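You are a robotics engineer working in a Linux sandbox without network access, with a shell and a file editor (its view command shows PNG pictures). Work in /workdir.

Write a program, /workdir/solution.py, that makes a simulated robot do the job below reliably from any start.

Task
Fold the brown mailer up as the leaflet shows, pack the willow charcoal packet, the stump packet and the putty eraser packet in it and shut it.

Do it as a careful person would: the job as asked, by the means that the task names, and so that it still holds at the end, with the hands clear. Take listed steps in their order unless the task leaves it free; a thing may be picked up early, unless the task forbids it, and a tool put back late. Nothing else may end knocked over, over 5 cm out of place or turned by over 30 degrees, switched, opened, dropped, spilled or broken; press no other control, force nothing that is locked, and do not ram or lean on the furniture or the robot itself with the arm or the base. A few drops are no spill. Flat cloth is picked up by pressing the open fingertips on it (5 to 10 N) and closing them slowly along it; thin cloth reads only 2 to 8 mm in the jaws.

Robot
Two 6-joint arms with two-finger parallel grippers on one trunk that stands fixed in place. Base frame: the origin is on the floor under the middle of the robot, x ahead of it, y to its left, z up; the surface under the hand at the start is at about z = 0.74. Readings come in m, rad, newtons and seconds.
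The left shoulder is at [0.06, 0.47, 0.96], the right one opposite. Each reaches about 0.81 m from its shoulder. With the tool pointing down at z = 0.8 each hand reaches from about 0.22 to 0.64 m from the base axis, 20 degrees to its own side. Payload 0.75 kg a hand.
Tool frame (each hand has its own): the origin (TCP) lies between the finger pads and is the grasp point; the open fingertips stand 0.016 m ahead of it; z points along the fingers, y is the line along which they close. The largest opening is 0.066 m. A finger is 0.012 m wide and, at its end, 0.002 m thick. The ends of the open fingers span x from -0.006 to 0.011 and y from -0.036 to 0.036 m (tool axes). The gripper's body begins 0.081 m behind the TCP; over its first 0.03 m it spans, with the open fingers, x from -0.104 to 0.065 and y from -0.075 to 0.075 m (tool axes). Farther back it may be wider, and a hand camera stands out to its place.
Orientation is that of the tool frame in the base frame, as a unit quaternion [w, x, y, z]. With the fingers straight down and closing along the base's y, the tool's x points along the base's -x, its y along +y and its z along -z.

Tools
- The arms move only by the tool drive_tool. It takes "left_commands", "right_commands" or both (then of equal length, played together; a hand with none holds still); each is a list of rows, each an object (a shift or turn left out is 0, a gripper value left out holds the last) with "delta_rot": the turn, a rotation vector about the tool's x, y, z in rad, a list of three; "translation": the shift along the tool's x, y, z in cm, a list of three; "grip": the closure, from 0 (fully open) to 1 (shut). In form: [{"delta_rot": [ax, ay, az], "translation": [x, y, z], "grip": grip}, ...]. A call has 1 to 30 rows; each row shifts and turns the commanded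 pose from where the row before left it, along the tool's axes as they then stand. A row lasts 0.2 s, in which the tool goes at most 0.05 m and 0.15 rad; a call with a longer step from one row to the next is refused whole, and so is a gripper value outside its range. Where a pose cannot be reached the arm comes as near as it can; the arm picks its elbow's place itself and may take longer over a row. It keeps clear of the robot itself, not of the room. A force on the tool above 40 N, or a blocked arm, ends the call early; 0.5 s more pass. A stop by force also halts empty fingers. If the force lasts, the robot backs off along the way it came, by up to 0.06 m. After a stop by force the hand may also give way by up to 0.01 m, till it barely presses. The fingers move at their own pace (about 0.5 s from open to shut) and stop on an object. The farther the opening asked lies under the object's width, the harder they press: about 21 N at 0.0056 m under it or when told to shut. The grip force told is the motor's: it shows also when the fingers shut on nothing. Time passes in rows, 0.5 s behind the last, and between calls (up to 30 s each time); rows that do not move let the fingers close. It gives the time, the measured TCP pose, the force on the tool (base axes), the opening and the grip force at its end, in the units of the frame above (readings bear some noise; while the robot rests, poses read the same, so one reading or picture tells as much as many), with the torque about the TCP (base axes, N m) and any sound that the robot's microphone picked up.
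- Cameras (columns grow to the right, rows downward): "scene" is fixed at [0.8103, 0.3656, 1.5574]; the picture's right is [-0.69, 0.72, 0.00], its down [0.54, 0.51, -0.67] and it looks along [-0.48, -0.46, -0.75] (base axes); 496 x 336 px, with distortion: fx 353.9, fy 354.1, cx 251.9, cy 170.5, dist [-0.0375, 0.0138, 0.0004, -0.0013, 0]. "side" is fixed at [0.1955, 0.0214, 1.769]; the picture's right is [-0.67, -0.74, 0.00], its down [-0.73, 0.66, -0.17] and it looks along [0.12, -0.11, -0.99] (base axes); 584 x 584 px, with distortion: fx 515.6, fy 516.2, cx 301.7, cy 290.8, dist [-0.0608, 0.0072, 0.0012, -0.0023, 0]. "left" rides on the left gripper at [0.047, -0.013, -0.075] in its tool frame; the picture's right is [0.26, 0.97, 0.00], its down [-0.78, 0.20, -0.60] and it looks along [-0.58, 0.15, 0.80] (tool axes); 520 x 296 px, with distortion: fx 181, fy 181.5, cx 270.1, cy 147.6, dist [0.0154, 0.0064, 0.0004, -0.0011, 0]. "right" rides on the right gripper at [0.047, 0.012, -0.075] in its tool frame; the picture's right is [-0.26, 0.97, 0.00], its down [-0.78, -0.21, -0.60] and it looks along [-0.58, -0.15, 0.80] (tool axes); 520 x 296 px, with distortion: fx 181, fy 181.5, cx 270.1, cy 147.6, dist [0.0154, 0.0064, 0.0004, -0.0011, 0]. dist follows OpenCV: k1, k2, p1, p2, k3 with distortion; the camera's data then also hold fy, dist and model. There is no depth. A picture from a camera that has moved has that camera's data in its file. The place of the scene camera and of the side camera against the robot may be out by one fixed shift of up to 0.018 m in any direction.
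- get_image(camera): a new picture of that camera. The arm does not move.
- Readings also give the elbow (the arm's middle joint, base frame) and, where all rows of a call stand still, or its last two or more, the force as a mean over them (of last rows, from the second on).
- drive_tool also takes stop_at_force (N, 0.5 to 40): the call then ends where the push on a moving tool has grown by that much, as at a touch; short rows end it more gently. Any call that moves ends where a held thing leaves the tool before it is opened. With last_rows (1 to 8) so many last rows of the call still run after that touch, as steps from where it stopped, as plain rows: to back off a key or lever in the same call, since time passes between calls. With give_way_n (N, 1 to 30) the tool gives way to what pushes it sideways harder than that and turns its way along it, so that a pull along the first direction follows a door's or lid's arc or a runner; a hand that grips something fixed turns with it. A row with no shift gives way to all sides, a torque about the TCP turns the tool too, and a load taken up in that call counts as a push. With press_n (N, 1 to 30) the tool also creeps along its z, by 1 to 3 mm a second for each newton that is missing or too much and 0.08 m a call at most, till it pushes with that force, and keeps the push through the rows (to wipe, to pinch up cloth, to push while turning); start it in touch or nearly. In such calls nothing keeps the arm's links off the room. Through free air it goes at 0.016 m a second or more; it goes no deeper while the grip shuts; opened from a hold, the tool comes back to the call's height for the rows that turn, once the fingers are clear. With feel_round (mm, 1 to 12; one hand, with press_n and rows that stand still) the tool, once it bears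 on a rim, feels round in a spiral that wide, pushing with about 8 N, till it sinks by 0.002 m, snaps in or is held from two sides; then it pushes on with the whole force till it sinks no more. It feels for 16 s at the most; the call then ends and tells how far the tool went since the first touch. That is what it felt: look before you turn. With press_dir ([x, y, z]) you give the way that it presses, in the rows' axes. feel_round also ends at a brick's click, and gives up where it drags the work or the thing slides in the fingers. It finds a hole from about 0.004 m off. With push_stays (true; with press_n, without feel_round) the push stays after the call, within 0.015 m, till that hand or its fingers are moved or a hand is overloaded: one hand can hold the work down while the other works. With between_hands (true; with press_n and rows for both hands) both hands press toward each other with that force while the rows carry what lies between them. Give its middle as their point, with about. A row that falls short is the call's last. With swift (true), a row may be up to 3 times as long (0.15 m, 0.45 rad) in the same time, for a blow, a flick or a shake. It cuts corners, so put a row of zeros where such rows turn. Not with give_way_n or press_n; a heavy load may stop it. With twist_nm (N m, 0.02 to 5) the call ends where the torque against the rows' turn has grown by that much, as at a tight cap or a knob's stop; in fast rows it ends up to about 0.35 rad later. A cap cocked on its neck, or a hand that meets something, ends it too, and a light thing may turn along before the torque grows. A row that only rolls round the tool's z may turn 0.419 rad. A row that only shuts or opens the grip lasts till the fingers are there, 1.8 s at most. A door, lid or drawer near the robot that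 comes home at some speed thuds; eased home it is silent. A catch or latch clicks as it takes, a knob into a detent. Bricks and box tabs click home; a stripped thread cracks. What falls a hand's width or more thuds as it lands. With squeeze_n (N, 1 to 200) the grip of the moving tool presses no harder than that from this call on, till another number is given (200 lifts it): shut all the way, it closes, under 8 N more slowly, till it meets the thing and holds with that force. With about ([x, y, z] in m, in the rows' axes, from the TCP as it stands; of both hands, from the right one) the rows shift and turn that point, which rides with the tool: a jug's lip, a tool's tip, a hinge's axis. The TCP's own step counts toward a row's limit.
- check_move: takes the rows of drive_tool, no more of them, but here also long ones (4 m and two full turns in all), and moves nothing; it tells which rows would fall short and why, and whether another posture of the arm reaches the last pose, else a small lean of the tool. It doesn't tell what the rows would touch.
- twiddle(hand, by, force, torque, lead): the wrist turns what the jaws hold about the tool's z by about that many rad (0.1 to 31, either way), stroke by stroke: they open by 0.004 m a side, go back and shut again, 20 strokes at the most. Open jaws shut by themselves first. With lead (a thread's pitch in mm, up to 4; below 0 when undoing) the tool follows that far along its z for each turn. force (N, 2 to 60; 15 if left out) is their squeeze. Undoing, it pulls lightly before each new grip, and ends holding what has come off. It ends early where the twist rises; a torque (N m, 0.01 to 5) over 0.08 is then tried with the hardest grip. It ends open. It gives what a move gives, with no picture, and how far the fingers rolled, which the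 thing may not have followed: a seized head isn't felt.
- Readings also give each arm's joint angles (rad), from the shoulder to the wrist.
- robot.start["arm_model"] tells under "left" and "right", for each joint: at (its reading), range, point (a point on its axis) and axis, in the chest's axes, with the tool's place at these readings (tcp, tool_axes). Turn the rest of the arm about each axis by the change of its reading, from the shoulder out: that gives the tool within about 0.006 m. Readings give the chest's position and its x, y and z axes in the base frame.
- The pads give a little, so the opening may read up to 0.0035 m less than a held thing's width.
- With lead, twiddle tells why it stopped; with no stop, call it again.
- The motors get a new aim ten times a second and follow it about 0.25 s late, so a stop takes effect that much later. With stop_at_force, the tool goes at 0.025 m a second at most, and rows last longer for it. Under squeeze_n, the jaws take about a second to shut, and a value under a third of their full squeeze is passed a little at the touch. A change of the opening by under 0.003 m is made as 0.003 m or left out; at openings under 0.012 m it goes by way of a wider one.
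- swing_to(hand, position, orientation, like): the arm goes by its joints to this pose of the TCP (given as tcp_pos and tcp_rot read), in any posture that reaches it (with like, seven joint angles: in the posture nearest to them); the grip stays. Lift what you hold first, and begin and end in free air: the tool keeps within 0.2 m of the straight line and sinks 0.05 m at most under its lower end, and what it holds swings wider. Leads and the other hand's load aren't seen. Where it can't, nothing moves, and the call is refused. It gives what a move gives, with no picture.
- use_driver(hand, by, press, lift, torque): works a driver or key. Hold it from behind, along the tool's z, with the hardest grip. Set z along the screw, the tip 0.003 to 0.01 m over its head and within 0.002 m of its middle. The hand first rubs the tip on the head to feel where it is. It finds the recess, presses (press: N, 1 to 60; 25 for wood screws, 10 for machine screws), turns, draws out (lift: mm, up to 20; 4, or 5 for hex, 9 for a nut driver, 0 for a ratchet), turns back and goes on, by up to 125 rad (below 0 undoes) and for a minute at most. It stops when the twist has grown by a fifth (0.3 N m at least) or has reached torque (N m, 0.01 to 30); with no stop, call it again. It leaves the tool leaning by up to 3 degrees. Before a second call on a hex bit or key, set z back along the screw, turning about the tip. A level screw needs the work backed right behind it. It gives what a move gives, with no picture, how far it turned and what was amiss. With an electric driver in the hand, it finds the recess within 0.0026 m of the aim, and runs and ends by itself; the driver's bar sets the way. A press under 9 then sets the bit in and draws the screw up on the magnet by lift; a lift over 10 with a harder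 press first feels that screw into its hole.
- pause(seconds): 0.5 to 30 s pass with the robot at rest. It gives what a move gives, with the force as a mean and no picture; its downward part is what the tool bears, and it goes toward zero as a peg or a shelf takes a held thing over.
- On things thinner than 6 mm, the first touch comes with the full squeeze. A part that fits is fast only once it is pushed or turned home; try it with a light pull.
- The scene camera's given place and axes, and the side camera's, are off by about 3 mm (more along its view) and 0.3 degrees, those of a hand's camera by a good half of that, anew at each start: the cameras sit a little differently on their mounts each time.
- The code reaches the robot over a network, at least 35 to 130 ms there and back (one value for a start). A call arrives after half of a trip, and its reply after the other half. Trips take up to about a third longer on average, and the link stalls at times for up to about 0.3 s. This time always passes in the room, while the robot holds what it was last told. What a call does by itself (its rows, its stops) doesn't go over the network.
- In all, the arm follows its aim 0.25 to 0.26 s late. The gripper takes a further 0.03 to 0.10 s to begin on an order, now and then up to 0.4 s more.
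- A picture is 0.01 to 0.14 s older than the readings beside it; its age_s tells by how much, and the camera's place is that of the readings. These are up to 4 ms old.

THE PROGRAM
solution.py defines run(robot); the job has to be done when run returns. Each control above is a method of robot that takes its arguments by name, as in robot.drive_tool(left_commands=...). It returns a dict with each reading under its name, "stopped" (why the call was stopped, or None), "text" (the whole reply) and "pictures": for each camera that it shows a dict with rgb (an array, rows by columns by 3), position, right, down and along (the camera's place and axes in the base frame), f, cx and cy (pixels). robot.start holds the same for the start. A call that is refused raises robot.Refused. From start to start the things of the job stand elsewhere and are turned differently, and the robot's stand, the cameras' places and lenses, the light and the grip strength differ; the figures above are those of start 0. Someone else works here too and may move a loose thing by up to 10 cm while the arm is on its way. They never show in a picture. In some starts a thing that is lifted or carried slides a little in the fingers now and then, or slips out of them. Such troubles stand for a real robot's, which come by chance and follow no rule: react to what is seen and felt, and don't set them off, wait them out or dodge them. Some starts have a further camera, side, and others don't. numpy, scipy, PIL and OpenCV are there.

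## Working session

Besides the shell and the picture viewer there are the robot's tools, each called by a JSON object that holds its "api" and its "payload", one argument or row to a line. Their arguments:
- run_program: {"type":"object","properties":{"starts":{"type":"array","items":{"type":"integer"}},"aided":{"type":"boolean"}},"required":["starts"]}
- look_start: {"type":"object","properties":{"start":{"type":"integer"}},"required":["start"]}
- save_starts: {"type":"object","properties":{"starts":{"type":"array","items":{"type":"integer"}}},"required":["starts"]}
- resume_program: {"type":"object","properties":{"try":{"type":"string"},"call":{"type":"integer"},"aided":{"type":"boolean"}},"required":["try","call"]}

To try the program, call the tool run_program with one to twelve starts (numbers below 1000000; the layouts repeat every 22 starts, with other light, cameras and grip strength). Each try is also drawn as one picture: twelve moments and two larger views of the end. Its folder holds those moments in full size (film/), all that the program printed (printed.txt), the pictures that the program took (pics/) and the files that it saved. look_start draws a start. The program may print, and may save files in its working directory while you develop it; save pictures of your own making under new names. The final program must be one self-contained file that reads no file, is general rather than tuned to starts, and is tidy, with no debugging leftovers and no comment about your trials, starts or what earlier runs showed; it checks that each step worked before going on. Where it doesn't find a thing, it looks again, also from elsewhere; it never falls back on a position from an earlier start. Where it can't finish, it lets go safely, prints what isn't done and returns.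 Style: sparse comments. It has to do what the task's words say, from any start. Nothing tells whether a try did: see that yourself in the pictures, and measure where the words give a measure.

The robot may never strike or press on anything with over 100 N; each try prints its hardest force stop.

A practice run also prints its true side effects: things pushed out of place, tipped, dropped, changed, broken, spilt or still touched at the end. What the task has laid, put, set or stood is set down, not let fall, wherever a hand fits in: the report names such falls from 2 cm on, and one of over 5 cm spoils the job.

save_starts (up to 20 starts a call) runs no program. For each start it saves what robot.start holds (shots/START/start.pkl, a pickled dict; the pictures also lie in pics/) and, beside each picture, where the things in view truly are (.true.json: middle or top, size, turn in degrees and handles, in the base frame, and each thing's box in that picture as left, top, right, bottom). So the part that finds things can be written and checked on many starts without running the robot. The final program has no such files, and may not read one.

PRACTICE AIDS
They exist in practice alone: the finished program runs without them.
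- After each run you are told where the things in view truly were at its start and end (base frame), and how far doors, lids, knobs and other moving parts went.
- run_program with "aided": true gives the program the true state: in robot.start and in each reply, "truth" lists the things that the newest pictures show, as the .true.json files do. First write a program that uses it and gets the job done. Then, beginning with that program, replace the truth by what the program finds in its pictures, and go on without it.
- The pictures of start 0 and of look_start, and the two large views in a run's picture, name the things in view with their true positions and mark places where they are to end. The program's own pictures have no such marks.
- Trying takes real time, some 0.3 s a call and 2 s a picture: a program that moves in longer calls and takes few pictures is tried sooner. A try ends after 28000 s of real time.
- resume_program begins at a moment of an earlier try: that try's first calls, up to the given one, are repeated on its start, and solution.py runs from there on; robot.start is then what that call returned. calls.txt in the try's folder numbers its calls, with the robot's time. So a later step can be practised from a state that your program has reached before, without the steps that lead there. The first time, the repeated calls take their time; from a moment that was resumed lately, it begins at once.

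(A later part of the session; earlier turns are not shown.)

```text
truly, at the start (base frame, m): brown mailer middle [0.32, 0.079, 0.741], turned -100.0 degrees; willow charcoal packet middle [0.43, -0.411, 0.766], turned 171.0 degrees; brown mailer inside top [0.324, 0.079, 0.743], turned -100.0 degrees; stump packet middle [0.444, -0.327, 0.766], turned 171.0 degrees; putty eraser packet middle [0.458, -0.243, 0.766], turned 171.0 degrees; brown mailer right outer wall middle [0.3, -0.039, 0.741], turned to -0.0 degrees (shut 90.0, open 0.0); brown mailer right front ear middle [0.221, -0.013, 0.741], turned to -0.0 degrees (shut 90.0, open 0.0); brown mailer right wall top middle [0.294, -0.073, 0.741], turned to -0.0 degrees (shut 90.0, open 0.0); brown mailer front wall middle [0.239, 0.094, 0.741], turned to 0.0 degrees (shut 90.0, open 0.0); brown mailer right back ear middle [0.382, -0.041, 0.741], turned to 0.0 degrees (shut 90.0, open 0.0); brown mailer right inner wall middle [0.288, -0.107, 0.741], turned to -0.0 degrees (shut 90.0, open 0.0); goods board middle [0.444, -0.327, 0.749], turned 171.0 degrees; brown mailer back wall middle [0.402, 0.065, 0.741], turned to -0.0 degrees (shut 90.0, open 0.0); brown mailer right lid wing middle [0.465, -0.048, 0.741], turned to 0.0 degrees (shut 90.0, open 0.0); brown mailer left front ear middle [0.259, 0.199, 0.741], turned to -0.0 degrees (shut 90.0, open 0.0); brown mailer left outer wall middle [0.341, 0.198, 0.741], turned to -0.0 degrees (shut 90.0, open 0.0)
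truly, at the end (base frame, m): brown mailer middle [0.384, 0.095, 0.741], turned -104.0 degrees; willow charcoal packet middle [0.377, 0.102, 0.751], turned 75.0 degrees; stump packet middle [0.376, 0.101, 0.767], turned 75.0 degrees; putty eraser packet middle [0.377, 0.103, 0.783], turned 76.0 degrees; goods board middle [0.444, -0.327, 0.749], turned 171.0 degrees
truly, parts that move: brown mailer right outer wall turns from 90 (shut) to 0 (open) degrees: -0 at the start, -0 to 90.5 on the way, 89.6 at the end; brown mailer right front ear turns from 90 (shut) to 0 (open) degrees: -0 at the start, -17.7 to 154.8 on the way, 89.5 at the end; brown mailer right wall top turns from 90 (shut) to 0 (open) degrees: -0 at the start, -0 to 98.3 on the way, 93.8 at the end; brown mailer front wall turns from 90 (shut) to 0 (open) degrees: 0 at the start, 0 to 144.3 on the way, 89.2 at the end; brown mailer right back ear turns from 90 (shut) to 0 (open) degrees: 0 at the start, -9.4 to 161.3 on the way, 89.5 at the end; brown mailer right inner wall turns from 90 (shut) to 0 (open) degrees: -0 at the start, -0 to 108.9 on the way, 85.5 at the end; brown mailer back wall turns from 90 (shut) to 0 (open) degrees: -0 at the start, -0 to 142.1 on the way, 91.2 at the end; brown mailer right lid wing turns from 90 (shut) to 0 (open) degrees: 0 at the start, 0 to 172 on the way, 103.3 at the end
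packing the putty eraser packet: the putty eraser packet is not where it was

start 65: the program ran to its end; ended at 1147 s after 571 calls; force stops 0; side effects: none; picture: runs/089_start65/film.png
truly, at the start (base frame, m): brown mailer middle [0.397, 0.26, 0.741], turned -64.0 degrees; willow charcoal packet middle [0.356, -0.131, 0.766], turned 77.0 degrees; brown mailer inside top [0.401, 0.261, 0.743], turned -64.0 degrees; stump packet middle [0.439, -0.149, 0.766], turned 77.0 degrees; putty eraser packet middle [0.522, -0.168, 0.766], turned 77.0 degrees; goods board middle [0.439, -0.149, 0.749], turned 77.0 degrees; brown mailer front wall middle [0.323, 0.223, 0.741], turned to 0.0 degrees (shut 90.0, open 0.0); brown mailer right front ear middle [0.371, 0.127, 0.741], turned to -0.0 degrees (shut 90.0, open 0.0); brown mailer right outer wall middle [0.45, 0.152, 0.741], turned to -0.0 degrees (shut 90.0, open 0.0); brown mailer right wall top middle [0.465, 0.121, 0.741], turned to -0.0 degrees (shut 90.0, open 0.0); brown mailer left front ear middle [0.277, 0.32, 0.741], turned to -0.0 degrees (shut 90.0, open 0.0); brown mailer right inner wall middle [0.48, 0.09, 0.741], turned to -0.0 degrees (shut 90.0, open 0.0); brown mailer back wall middle [0.472, 0.296, 0.741], turned to -0.0 degrees (shut 90.0, open 0.0); brown mailer right back ear middle [0.518, 0.199, 0.741], turned to 0.0 degrees (shut 90.0, open 0.0); brown mailer left outer wall middle [0.344, 0.367, 0.741], turned to -0.0 degrees (shut 90.0, open 0.0); brown mailer left wall top middle [0.329, 0.399, 0.741], turned to -0.0 degrees (shut 90.0, open 0.0)
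truly, at the end (base frame, m): brown mailer middle [0.371, 0.124, 0.741], turned -94.0 degrees; willow charcoal packet middle [0.365, 0.131, 0.751], turned 85.0 degrees; stump packet middle [0.364, 0.13, 0.767], turned 85.0 degrees; putty eraser packet middle [0.364, 0.131, 0.783], turned 85.0 degrees; brown mailer left wall top middle [0.377, 0.209, 0.804], turned to 94.6 degrees (shut 90.0, open 0.0); brown mailer left front ear middle [0.347, 0.211, 0.772], turned to 89.5 degrees (shut 90.0, open 0.0); brown mailer left outer wall middle [0.377, 0.212, 0.773], turned to 89.6 degrees (shut 90.0, open 0.0); brown mailer left inner wall middle [0.376, 0.205, 0.773], turned to 84.7 degrees (shut 90.0, open 0.0); brown mailer left lid wing middle [0.378, 0.201, 0.779], turned to 89.9 degrees (shut 90.0, open 0.0); brown mailer left back ear middle [0.405, 0.207, 0.771], turned to 89.5 degrees (shut 90.0, open 0.0)
truly, parts that move: brown mailer front wall turns from 90 (shut) to 0 (open) degrees: 0 at the start, 0 to 144.4 on the way, 89.2 at the end; brown mailer right front ear turns from 90 (shut) to 0 (open) degrees: -0 at the start, -17.7 to 154.4 on the way, 89.5 at the end; brown mailer right outer wall turns from 90 (shut) to 0 (open) degrees: -0 at the start, -0 to 90.5 on the way, 89.6 at the end; brown mailer right wall top turns from 90 (shut) to 0 (open) degrees: -0 at the start, -0.1 to 98.9 on the way, 86.7 at the end; brown mailer left front ear turns from 90 (shut) to 0 (open) degrees: -0 at the start, -22.7 to 158.1 on the way, 89.5 at the end; brown mailer right inner wall turns from 90 (shut) to 0 (open) degrees: -0 at the start, -0.3 to 109.3 on the way, 92.7 at the end; brown mailer back wall turns from 90 (shut) to 0 (open) degrees: -0 at the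 start, -0 to 141.9 on the way, 91.2 at the end; brown mailer right back ear turns from 90 (shut) to 0 (open) degrees: 0 at the start, -9.4 to 149.4 on the way, 89.5 at the end
packing the willow charcoal packet: the right arm was held up: None
```

```bash
cd /workdir; for d in $(ls -d runs/089_start*); do echo $d $(stat -c '%y' $d/v0*.pkl | sed -n '1p;$p' | cut -c12-19) $(tail -1 $d/log.txt | cut -c1-150); done
```

```text
runs/089_start44 13:40:55 14:02:53 TROUBLE #416 packing the willow charcoal packet | Trouble('it did not work in several tries') ['packets:468', 'pack:388', 'achieve:238']
runs/089_start46 13:40:54 14:02:30 TROUBLE #413 packing the willow charcoal packet | Trouble('it did not work in several tries') ['packets:468', 'pack:388', 'achieve:238']
runs/089_start47 13:41:27 14:02:30 TROUBLE #382 packing the willow charcoal packet | Trouble('it did not work in several tries') ['packets:468', 'pack:388', 'achieve:238']
runs/089_start48 13:40:56 14:09:48 FINISHED t1115
runs/089_start51 13:41:10 13:53:38 TROUBLE #306 rolling in the left wall | Trouble('it did not work in several tries') ['left_side:455', 'latch:323', 'achieve:238']
runs/089_start53 13:41:10 14:10:55 FINISHED t1180
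runs/089_start55 13:41:25 14:09:06 FINISHED t1021
runs/089_start56 13:41:25 14:08:25 FINISHED t1022
runs/089_start58 13:41:27 14:16:29 FINISHED t1266
runs/089_start59 13:41:10 14:03:12 TROUBLE #420 packing the willow charcoal packet | Trouble('it did not work in several tries') ['packets:468', 'pack:388', 'achieve:238']
runs/089_start60 13:41:10 14:09:37 FINISHED t1074
runs/089_start65 13:40:55 14:12:10 FINISHED t1139
```

```bash
cd /workdir; for s in 44 46 47 59 65; do echo == $s; sed -n '/lid back/,$p' runs/089_start$s/log.txt | grep -v "^board\|^station\|^look\|^grasp\|lid back" | cut -c1-190| sed -E 's/ +/ /g' | head -$([ $s = 46 ] && echo 24 || echo 14); done
```

```text
== 44
spot willow charcoal 0.88 [ 371.7 -369.6 0.6] 18
 err [-3.8 -0.8 -0.1 0. ] local [ -0.8 -479.7 0. ]
spot willow charcoal 0.93 [ 371.4 -369.1 0.9] 18
 err [-4.2 -0.3 0.2 0. ] local [ 59. -461. 0.]
spot willow charcoal 0.92 [ 372. -369.2 0.9] 18
 err [-3.5 -0.4 0.2 0. ] local [ 59.7 -461. 0. ]
TROUBLE #337 packing the willow charcoal packet | Trouble('the right arm was held up: None') ['<lambda>:388', 'transfer:377', 'put:332', 'set_down:321', 'move:242', 'play:232', 'drive:225']
 down #343 (378 96 -6.6) back=89 Rfe=90 Rinner=92 tips [ 44.8 -445.3 24.3] [ 49.6 -484. 24.3] w 39.0 err [-0.4 -1.6 -0.7] F [-9.8, -2.4, 3.3]
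spot willow charcoal
spot willow charcoal
spot willow charcoal 0.88 [ 371.2 -370.9 -0.2] 18
 err [-3.3 -1.2 0.1 0. ] local [ 49.6 -465.9 0. ]
spot willow charcoal 0.92 [ 371.5 -370.3 0.3] 18
 err [-3. -0.6 0.5 0. ] local [ 41.7 -465.3 0. ]
== 46
spot willow charcoal 0.76 [ 462.5 -289. 91.3] 18
 err [-4.7 -2.1 -0.2 0. ] local [ 89.4 -400.3 0. ]
spot willow charcoal 0.78 [ 463.7 -289.2 91.5] 18
 err [-3.5 -2.3 -0.1 0. ] local [ 145.2 -366.6 0. ]
spot willow charcoal 0.74 [ 463.8 -292.2 91.1] 18
 err [-3.4 -5.4 -0.4 0. ] local [ 145.8 -369.6 0. ]
 down #338 (376 94 -8.9) back=89 Rfe=90 Rtop=94 Rinner=85 tips [16.2 6.5 11.9] [-22.8 6.4 11.7] w 39.0 err [0.6 0.5 2. ] F [1.1, -1.3, 6.7]
spot willow charcoal 0.83 [377. 106.9 80.2] 2.80
 err [ 3.7 4.7 -0.4 -0.2] local [-1.4 13.8 0. ]
spot willow charcoal
spot willow charcoal 0.92 [375.2 104.5 80.4] 2.80
 err [ 1.9 2.3 -0.2 -0.2] local [-2.7 11.1 0. ]
spot willow charcoal 0.81 [375.8 104.4 80.4] 2.80
 err [ 2.5 2.2 -0.1 -0.2] local [-1.8 12.9 0. ]
spot willow charcoal
spot willow charcoal 0.93 [375.7 104.6 80.4] 2.80
 err [ 2.4 2.5 -0.2 -0.2] local [-2. 13.2 0. ]
spot willow charcoal 0.97 [374.2 103.2 80.5] 2.80
 err [ 0.9 1. -0.1 -0.2] local [-3.2 11.5 0. ]
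spot willow charcoal
TROUBLE #359 packing the willow charcoal packet | Trouble('the willow charcoal packet is not where it was') ['<lambda>:388', 'transfer:370']
spot willow charcoal 0.81 [377.1 106.1 80.3] 2.80
 err [ 2.8 3.9 -0.3 -0.2] local [-1.5 13.7 0. ]
spot willow charcoal
== 47
spot willow charcoal 0.73 [ 376.2 -222.4 31. ] 18
 err [-2.1 -0.6 -0.3 0. ] local [ 3.8 -331.6 0. ]
spot willow charcoal 0.94 [ 376.2 -220.8 31.1] 18
 err [-2. 0.9 -0.2 0. ] local [ 44.7 -312.7 0. ]
spot willow charcoal 0.93 [ 376.2 -221.5 30.9] 18
 err [-2.1 0.3 -0.4 0. ] local [ 44.7 -313.4 0. ]
 down #334 (374 93 -7.5) back=89 Rfe=90 Rinner=89 tips [15.4 6.7 11.6] [-23.8 7.1 11.9] w 39.2 err [-0.4 0.2 2. ] F [2.8, 4.4, 7.1]
spot willow charcoal 0.84 [373.5 105. 80.5] 2.80
 err [ 3.1 3.8 0.2 -0.2] local [-1.4 12.7 0. ]
spot willow charcoal
spot willow charcoal 0.91 [371.8 103.1 80.7] 2.80
 err [ 1.3 1.9 0.4 -0.2] local [-2.8 10.6 0. ]
spot willow charcoal 0.83 [373.4 105.1 80.1] 2.80
 err [ 2.9 3.9 -0.2 -0.2] local [-1.2 12.9 0. ]
== 59
spot willow charcoal 0.88 [ 505. -304.2 5.5] 18
 err [ 2.9 -2.5 0.1 0. ] local [ 140.5 -416.1 0. ]
spot willow charcoal 0.95 [ 503.7 -303.5 6.1] 18
 err [ 1.6 -1.8 0.6 0. ] local [ 179.1 -380.1 0. ]
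spot willow charcoal 0.94 [ 503.7 -303.2 5.9] 18
 err [ 1.6 -1.5 0.5 0. ] local [ 179. -379.8 0. ]
 down #367 (376 95 -7.3) back=89 Rfe=90 Rinner=93 tips [17.3 6.7 10.8] [-21.8 6.8 10.5] w 39.1 err [1.6 0.6 0.8] F [5.0, 6.6, 6.9]
spot willow charcoal 0.85 [377.1 107.2 80.8] 2.80
 err [ 5.2 5.8 -0.7 -0.2] local [-0.4 13.9 0. ]
spot willow charcoal 0.70 [373. 102.2 81.7] 2.80
 err [ 1. 0.8 0.3 -0.2] local [-3.7 8.3 0. ]
spot willow charcoal 0.84 [377.1 107.6 80.5] 2.80
 err [ 5.2 6.2 -1. -0.2] local [-0.9 13.7 0. ]
spot willow charcoal 0.67 [372.9 101.6 81.7] 2.80
== 65
spot willow charcoal 0.85 [ 356.5 -130. 77.4] 18
 err [-0.5 -1.7 0.3 0. ] local [ -9.5 -239.2 0. ]
spot willow charcoal 0.60 [ 357.3 -129.9 77.4] 18
 err [ 0.4 -1.5 0.3 0. ] local [ 16. -225.6 0. ]
spot willow charcoal 0.67 [ 357.6 -128.8 77.3] 18
 err [ 0.6 -0.5 0.1 0. ] local [ 16.2 -224.5 0. ]
TROUBLE #336 packing the willow charcoal packet | Trouble('the right arm was held up: None') ['<lambda>:388', 'transfer:377', 'put:332', 'set_down:321', 'move:242', 'play:232', 'drive:225']
 down #343 (374 94 -7.9) back=89 Rfe=90 Rtop=87 Rinner=93 tips [ 33. -225.1 23.5] [ -5.7 -221.9 23.5] w 38.9 err [-0.8 -0.9 -1.5] F [-0.2, -1.0, -7.0]
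spot willow charcoal
spot willow charcoal
spot willow charcoal 0.75 [ 353.8 -136.2 77.2] 18
 err [-1.2 -3.9 0.1 0. ] local [ 13.9 -233.8 0. ]
spot willow charcoal 0.69 [ 354.7 -135.1 77.4] 18
 err [-0.3 -2.7 0.2 0. ] local [ 12.5 -231.7 0. ]
```

```bash
cd /workdir; ls; wc -l src/*.py
```

```text
dev
old
pics
runs
shots
solution.py
src
start0
v
  268 src/core.py
  495 src/job.py
  123 src/model.py
  121 src/plan.py
  252 src/see.py
  422 src/steps.py
 1681 total
```

```bash
cd /workdir; cat src/core.py src/model.py
```

```text
from contextlib import suppress
from functools import partial

import cv2
import numpy as np
from scipy.ndimage import gaussian_filter, map_coordinates
from scipy.optimize import least_squares, minimize
from scipy.spatial import ConvexHull, cKDTree
from scipy.spatial.transform import Rotation

# Lengths are in mm, angles in degrees, except joint angles (rad).
TABLE = 740.0
UP = np.array([0.0, 0.0, 1.0])
OPEN = 66.0
FINGERTIP = np.array([4.0, 0.0, 16.0])
UPPER_ARM, ELBOW_SKEW, FOREARM, HAND = 305.85, 0.19595, 300.0, 199.7
FLANGE = np.array([[0.0, 0, 1], [0, 1, 0], [-1, 0, 0]])


class Trouble(Exception):
    pass


def turn(vector):
    return Rotation.from_rotvec(vector).as_matrix()


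def turn_of(matrix):
    return Rotation.from_matrix(matrix).as_rotvec()


def spin(axis, angle):
    c, s, i, j = np.cos(angle), np.sin(angle), (axis + 1) % 3, (axis + 2) % 3
    R = np.zeros(np.shape(angle) + (3, 3))
    R[..., axis, axis], R[..., i, i], R[..., j, j], R[..., j, i], R[..., i, j] = 1, c, c, s, -s
    return R


rx, ry, rz = (partial(spin, axis) for axis in range(3))


def cos(degrees):
    return np.cos(np.radians(degrees))


def sin(degrees):
    return np.sin(np.radians(degrees))


def wrap(degrees, period=360):
    return (degrees + period / 2) % period - period / 2


def length(vectors):
    return np.linalg.norm(vectors, axis=-1)


def apply(R, vectors):
    return (R @ vectors[..., None])[..., 0]


def grid(*axes):
    return np.stack(np.meshgrid(*axes, indexing="ij"), -1).reshape(-1, len(axes))


def block(*spans, step=25):
    return grid(*[np.linspace(a, b, 2 + int((b - a) / step)) for a, b in spans])


def cuboid(size, place, level):
    """The corners of a block at place (x, y, yaw) that lies level mm over the table."""
    return grid(*np.outer(size, [-0.5, 0.5])) @ rz(-np.radians(place[2])) + [place[0], place[1], TABLE + level + size[2] / 2]


def lean(azimuth, tilt, roll=0, skew=0):
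    """Fingers tilted from straight down toward azimuth, and by skew to its left; roll 0 has the camera below."""
    azimuth, tilt, roll, skew = np.radians([azimuth, tilt, roll, skew])
    return rz(azimuth) @ ry(-tilt) @ rx(skew) @ np.diag([-1.0, 1, -1]) @ rz(roll)


def toward(R, way):
    """The unit vector along the jaws' line that points most nearly along way."""
    return R[:, 1] * np.sign(R[:, 1] @ way)


def fingers(opening):
    """Points on the two fingers, in the tool's axes from the point between the fingertips."""
    sections = ((0, -7, 7, 0, 2), (25, -14, 14, 2, 14), (50, -21, 20, 3, 28), (75, -28, 27, 5, 30))
    return [np.array([(x, s * (opening / 2 + y), -back) for back, x0, x1, y0, y1 in sections
                      for x in (x0, x1) for y in (y0, y1)]) for s in (1, -1)]


class Arm:
    """One arm, with its calibration. A pose is the point between the fingertips and the tool's orientation."""

    def __init__(self, robot, name):
        self.robot, self.name, self.other = robot, name, None
        self.side = s = 1 if name == "left" else -1
        self.shoulder = np.array([60.0, 470.0 * s, 960.0])
        self.body = [block((-39, 21), (-75, 75), (-130, -97)), block((-36, 28), (-36, 36), (-230, -130), step=40),
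                     block((-114, -59), (-25, 25), (-165, -100)), block((26, 61), (-13 * s - 18, -13 * s + 18), (-118, -88))]
        self.offsets, self.shift, self.mount = np.zeros(6), np.zeros(3), np.zeros(6)
        self.opening, self.holds, self.raised, self.clicks = OPEN, None, 0, 0
        self.heading, self.pressing, self.load, self.greys = np.zeros(6), False, np.zeros((0, 3)), []
        self.read(robot.start)
        self.sync()

    def read(self, reply):
        j, s = reply[self.name + "_joint angles"], -self.side
        self.q = np.array([s * j[0], j[1], j[3], s * j[4], j[5], s * j[6]])
        self.rounding = 1000 * np.array(reply[self.name + "_tcp_pos"]) - self.forward(self.q)[0]
        self.width = 1000 * reply[self.name + "_gripper_width"]

    def call(self, control, **arguments):
        try:
            reply = getattr(self.robot, control)(**arguments)
        except self.robot.Refused as refusal:
            raise Trouble(f"{control} was refused: {refusal}")
        if "left_tcp_pos" in reply:
            self.read(reply)
            self.other.read(reply)
        self.clicks += "click" in reply["text"]
        return reply

    def sync(self):
        self.q_aim, self.bias = self.q.copy(), np.zeros(6)
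        self.q_sent = self.q + self.lag(self.q)

    def anchor(self):
        """After a move through free air: takes up what is left between the hand and its aim."""
        self.q_aim, self.bias = self.q.copy(), self.q_sent - self.q - self.lag(self.q)

    def links(self, q):
        """The elbow, the wrist and the tool's orientation."""
        q = np.asarray(q).T
        upper = rz(q[0]) @ ry(q[1])
        fore = upper @ ry(q[2] - np.pi / 2)
        elbow = self.shoulder + upper @ ry(ELBOW_SKEW)[:, 2] * UPPER_ARM
        return elbow, elbow + fore[..., 0] * FOREARM, fore @ rx(q[3]) @ ry(q[4]) @ rx(q[5]) @ FLANGE

    def hand(self, opening):
        return np.vstack([*self.body, *fingers(opening), self.load])

    def cloud(self, q, opening):
        """Points on the hand and along the forearm, and how far the arm stands out round each."""
        (p, R), (elbow, wrist, _), hand = self.pose(q), self.links(q + self.offsets), self.hand(opening)
        forearm = np.linspace(elbow, wrist, 7, axis=-2) + self.shift
        points = np.concatenate([hand @ np.swapaxes(R, -1, -2) + p[..., None, :], forearm], -2)
        return points, np.r_[np.zeros(len(hand)), np.full(7, 38)]

    def forward(self, q):
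        _, wrist, R = self.links(q)
        return wrist + R[..., 2] * HAND, R

    def pose(self, q):
        p, R = self.forward(q + self.offsets)
        return p + self.shift + R @ FINGERTIP, R

    def now(self):
        p, R = self.pose(self.q)
        return p + self.rounding, R

    def aim(self):
        return self.pose(self.q_aim)

    def solve(self, p, R):
        """The joints for these poses, and how far they are inside the arm's limits."""
        w = p - self.shift - R @ (FINGERTIP + UP * HAND) - self.shoulder
        span = length(w)
        d = np.clip(span, 10, 605)
        q0 = np.arctan2(w[..., 1], w[..., 0])
        q1 = np.arccos(w[..., 2] / span) - ELBOW_SKEW - np.arccos((UPPER_ARM ** 2 + d * d - FOREARM ** 2) / (2 * UPPER_ARM * d))
        q2 = np.pi + ELBOW_SKEW - np.arccos((UPPER_ARM ** 2 + FOREARM ** 2 - d * d) / (2 * UPPER_ARM * FOREARM))
        M = ry(np.pi / 2 - q1 - q2) @ rz(-q0) @ R @ FLANGE.T
        q = np.stack([q0, q1, q2, np.arctan2(M[..., 1, 0], -M[..., 2, 0]), np.arccos(np.clip(M[..., 0, 0], -1, 1)),
                      np.arctan2(M[..., 0, 1], M[..., 0, 2])], -1) - self.offsets
        a = np.degrees(np.moveaxis(q, -1, 0))
        return q, np.min([599 - span, (span - 160) / 2, 3 * (69.3 - a[1]), 174 - abs(a[3]), a[4] - 7, 125 - a[4], 174 - abs(a[5])], 0)

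    def joints(self, p, R):
        q, slack = self.solve(p, R)
        if slack < 0:
            raise Trouble(f"the {self.name} arm cannot reach {np.round(p)}")
        return q

    def softness(self, p):
        """By how far the hand has to aim into the table at p to press with about 5 N."""
        return (length((p - self.shoulder)[:2]) / 240) ** 2

    def lag(self, q):
        """What friction and sag take from each joint, by the way it last went."""
        elbow, wrist = UPPER_ARM * np.sin(q[1] + ELBOW_SKEW) / 1000, FOREARM * np.sin(q[1] + q[2]) / 1000
        rising = np.array([2, 0.5 - 31 * elbow, 11 - 52 * wrist, 4.5, 2.6, 1])
        falling = np.array([-2, -14.5 - 93 * elbow, 3 - 80 * wrist, -4.5, -7.3, -1])
        return (rising + falling + self.heading * (rising - falling)) / 2000

    def rows(self, q, opening):
        """The rows that bring the joints to q: one, or two where one would be too long."""
        self.heading = np.clip(self.heading + (q - self.q_aim) / 0.001, -1, 1)
        if self.pressing:
            self.heading[1] = 1
        start, self.q_aim, self.q_sent = self.q_sent, q, q + self.lag(q) + self.bias
        for count in (2, 3):
            p, R = self.forward(np.linspace(start, self.q_sent, count))
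            back = np.swapaxes(R[:-1], 1, 2)
            shifts, turns = apply(back, np.diff(p, axis=0)), turn_of(back @ R[1:])
            if length(shifts).max() < 49 and length(turns).max() < 0.148:
                break
        rows = [{"translation": (shift / 10).tolist(), "delta_rot": twist.tolist()} for shift, twist in zip(shifts, turns)]
        if opening != self.opening:
            self.opening = opening
            rows[0]["grip"] = float(np.clip(1 - opening / OPEN, 0, 1))
        return rows

    def drive(self, joints, opening=None, **options):
        ahead = list(zip(joints, np.broadcast_to(self.opening if opening is None else opening, len(joints))))
        while ahead:
            rows = []
            while ahead and len(rows) < 29:
                rows += self.rows(*ahead.pop(0))
            reply = self.call("drive_tool", **{self.name + "_commands": rows}, **options)
            (p, R), (p_aim, R_aim) = self.now(), self.aim()
            if reply["stopped"] or length(p - p_aim) > 25 or length(turn_of(R.T @ R_aim)) > 0.15:
                self.sync()
                raise Trouble(f"the {self.name} arm was held up: {reply['stopped']}")

    def play(self, poses, opening=None, **options):
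        """One row for each pose."""
        joints = [self.joints(*pose) for pose in poses]
        if np.abs(np.diff([self.q_aim] + joints, axis=0)).max() > 0.7:
            raise Trouble(f"the {self.name} wrist would have to flip")
        self.drive(joints, opening, **options)

    def move(self, *way, step=25.0, opening=None, **options):
        """Straight lines through the poses of way, at step mm a row."""
        (p0, R0), poses = self.aim(), []
        for p, R in way:
            twist = turn_of(R0.T @ R)
            n = int(max(1, np.ceil(length(p - p0) / step - 1e-3), np.ceil(length(twist) / 0.11)))
            poses += [(p0 + (p - p0) * k / n, R0 @ turn(twist * k / n)) for k in range(1, n + 1)]
            p0, R0 = p, R
        self.play(poses, opening, **options)

    def arc(self, way):
        """The rows that lead through the poses of way by the joints."""
        q0, joints = self.q_aim, []
        for pose in way:
            q = self.joints(*pose)
            p, R = self.forward(np.linspace(q0, q, 21))
            pace = max(length(np.diff(p, axis=0)).max() / 36, length(turn_of(np.swapaxes(R[:-1], 1, 2) @ R[1:])).max() / 0.125)
            joints += list(np.linspace(q0, q, 1 + int(np.ceil(max(20 * pace, np.abs(q - q0).max() / 0.25, 1))))[1:])
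            q0 = q
        return np.array(joints)

    def jaws(self, opening, squeeze=200, rows=3):
        self.drive([self.q_aim] * rows, opening, squeeze_n=squeeze)

    def settle(self, within=1.5, tries=2):
        """Takes out what friction has left between the hand and its aim."""
        q_aim = self.q_aim
        for _ in range(tries):
            if length(self.now()[0] - self.pose(q_aim)[0]) > within:
                self.anchor()
                self.drive([q_aim] * 2)

    def wait(self, seconds):
        for _ in range(int(np.ceil(seconds / 30))):
            self.call("pause", seconds=seconds / np.ceil(seconds / 30))
from core import *

# The blank, flat: u runs from the front wall to the lid, v to the left. Each panel has its
# parent, a point on its crease, the way in which it leaves that crease, and its outline.
CARD = 2.8


def both_halves(half):
    return half + [(u, -v) for u, v in half[::-1]]


def side_panels(name, s):
    ear = [(55, 85), (55, 133), (96, 133), (110.5, 110), (111, 85)]
    wing = [(118, 77.1), (118, 82), (125, 98), (137, 113), (150, 125), (162, 131.7), (187.7, 131.7), (207.5, 77.1)]
    return {f"{name} {panel}": (parent, (0, s * outline[0][1]), (0, s), [(u, s * v) for u, v in outline])
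            for panel, parent, outline in (
                ("front ear", "front", [(-u, v) for u, v in ear]),
                ("back ear", "back", ear),
                ("wing", "lid", wing),
                ("outer", "base", [(-53, 88.3), (-53, 151.25), (53, 151.25), (53, 88.3)]),
                ("top", name + " outer", [(-51, 151.25), (-51, 158.1), (51, 158.1), (51, 151.25)]),
                ("inner", name + " top", [(-49, 158.1), (-46.5, 220), (46.5, 220), (49, 158.1)]))}


PANELS = {
    "base": (None, (0, 0), (1, 0), both_halves([(-51.5, 88.3), (51.5, 88.3)])),
    "front": ("base", (-51.5, 0), (-1, 0), both_halves([(-115, 85), (-51.5, 85)])),
    "back": ("base", (51.5, 0), (1, 0), both_halves([(51.5, 85), (114.5, 85)])),
    "lid": ("back", (114.5, 0), (1, 0), both_halves([(114.5, 77.1), (214.3, 77.1)])),
    "tuck": ("lid", (214.3, 0), (1, 0), both_halves([(214.3, 72.3), (252, 72.3), (262, 69.6), (269, 62.3), (272, 52)])),
    **side_panels("left", 1), **side_panels("right", -1),
}
SWING = {"front": (0, 100), "back": (0, 100), "ear": (-18, 110), "outer": (0, 100), "inner": (0, 140), "lid": (-60, 100), "wing": (0, 120),
         "tuck": (0, 120)}
CORNER = np.array([118, 226])


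def chart_blank():
    """Which panel covers each mm of the blank; and points along all edges, with panel and outward normal."""
    chart, edges = np.full((394, 453), -1, np.int32), []
    for i, (_, _, _, outline) in enumerate(PANELS.values()):
        outline = np.array(outline, np.float32)
        cv2.fillPoly(chart, [np.int32(np.round(outline + CORNER)[:, ::-1])], i)
        sense = np.sign(cv2.contourArea(outline, True))
        for a, b in zip(outline, np.roll(outline, -1, 0)):
            n, along = int(length(b - a) / 5), (b - a) / length(b - a)
            edges += [(i, *(a + (b - a) * (k + 0.5) / n), 0, sense * along[1], -sense * along[0], 0) for k in range(n)]
    edges = np.array(edges)
    return chart, edges[:, 0].astype(int), edges[:, 1:4], edges[:, 4:]


CHART, EDGE_PANEL, EDGE_POINT, EDGE_NORMAL = chart_blank()


class Mailer:
    """Where the blank's base lies and how far each crease is folded."""

    def __init__(self, x, y, yaw, angles=None):
        self.x, self.y, self.yaw = self.place = np.array([x, y, yaw], float)
        self.angles = dict.fromkeys(PANELS, 0.0) if angles is None else dict(angles)
        self.axes = rz(np.radians(yaw))

    def folded(self, angles):
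        return Mailer(*self.place, {**self.angles, **angles})

    def moved(self, place):
        return Mailer(*place, self.angles)

    def at(self, u, v, z=0.0):
        return np.array([self.x, self.y, TABLE]) + self.axes @ [u, v, z]

    def local(self, p):
        return (p - self.at(0, 0)) @ self.axes

    def middle(self, panel):
        return self.on(panel, *np.mean(PANELS[panel][3], axis=0))

    def lean(self, azimuth, tilt, roll=0, skew=0, side=1):
        return self.axes @ lean(side * azimuth, tilt, side * roll, side * skew)

    def frame(self, panel, known=None):
        """(R, t): the panel's point (u, v) of the flat blank, h over its middle plane, is at R (u, v, h) + t."""
        parent, pivot, out, _ = PANELS[panel]
        if parent is None:
            return self.axes, self.at(0, 0, CARD / 2)
        R, t = known[parent] if known else self.frame(parent)
        angle, pivot = np.radians(self.angles[panel]), np.array([*pivot, 0.0])
        fold = ry(-angle * out[0]) if out[0] else rx(angle * out[1])
        return R @ fold, t + R @ (pivot - fold @ pivot)

    def frames(self):
        known = {}
        for panel in PANELS:
            known[panel] = self.frame(panel, known)
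        return [np.array(part) for part in zip(*known.values())]

    def on(self, panel, u, v, h=0.0):
        R, t = self.frame(panel)
        return R @ [u, v, h] + t

    def edges(self):
        R, t = self.frames()
        return apply(R[EDGE_PANEL], EDGE_POINT) + t[EDGE_PANEL]

    def surface(self, step):
        cells = grid(*[np.arange(step // 2, n, step) for n in CHART.shape])
        panel = CHART[tuple(cells.T)]
        (R, t), cells, panel = self.frames(), cells[panel >= 0], panel[panel >= 0]
        return apply(R[panel][..., :2], cells - CORNER) + t[panel]

    def hit(self, origin, rays):
        """The panel that each ray meets first (-1 for none), and how far along."""
        R, t = self.frames()
        start, way = (origin - t)[:, None] @ R, rays @ R
        depth = -start[..., 2] / np.where(way[..., 2] == 0, 1e-9, way[..., 2])
        cell = np.clip(start[..., :2] + depth[..., None] * way[..., :2] + CORNER + 0.5, 0, np.array(CHART.shape) - 1).astype(int)
        depth[(CHART[cell[..., 0], cell[..., 1]] != np.arange(len(R))[:, None]) | (depth <= 0)] = 1e6
        return np.where(depth.min(0) < 1e6, depth.argmin(0), -1), depth.min(0)


def spring_back(fold):
    """The angle at which a crease stays after a fold."""
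    return max(0.0, 0.535 * (fold - 10.5))
```

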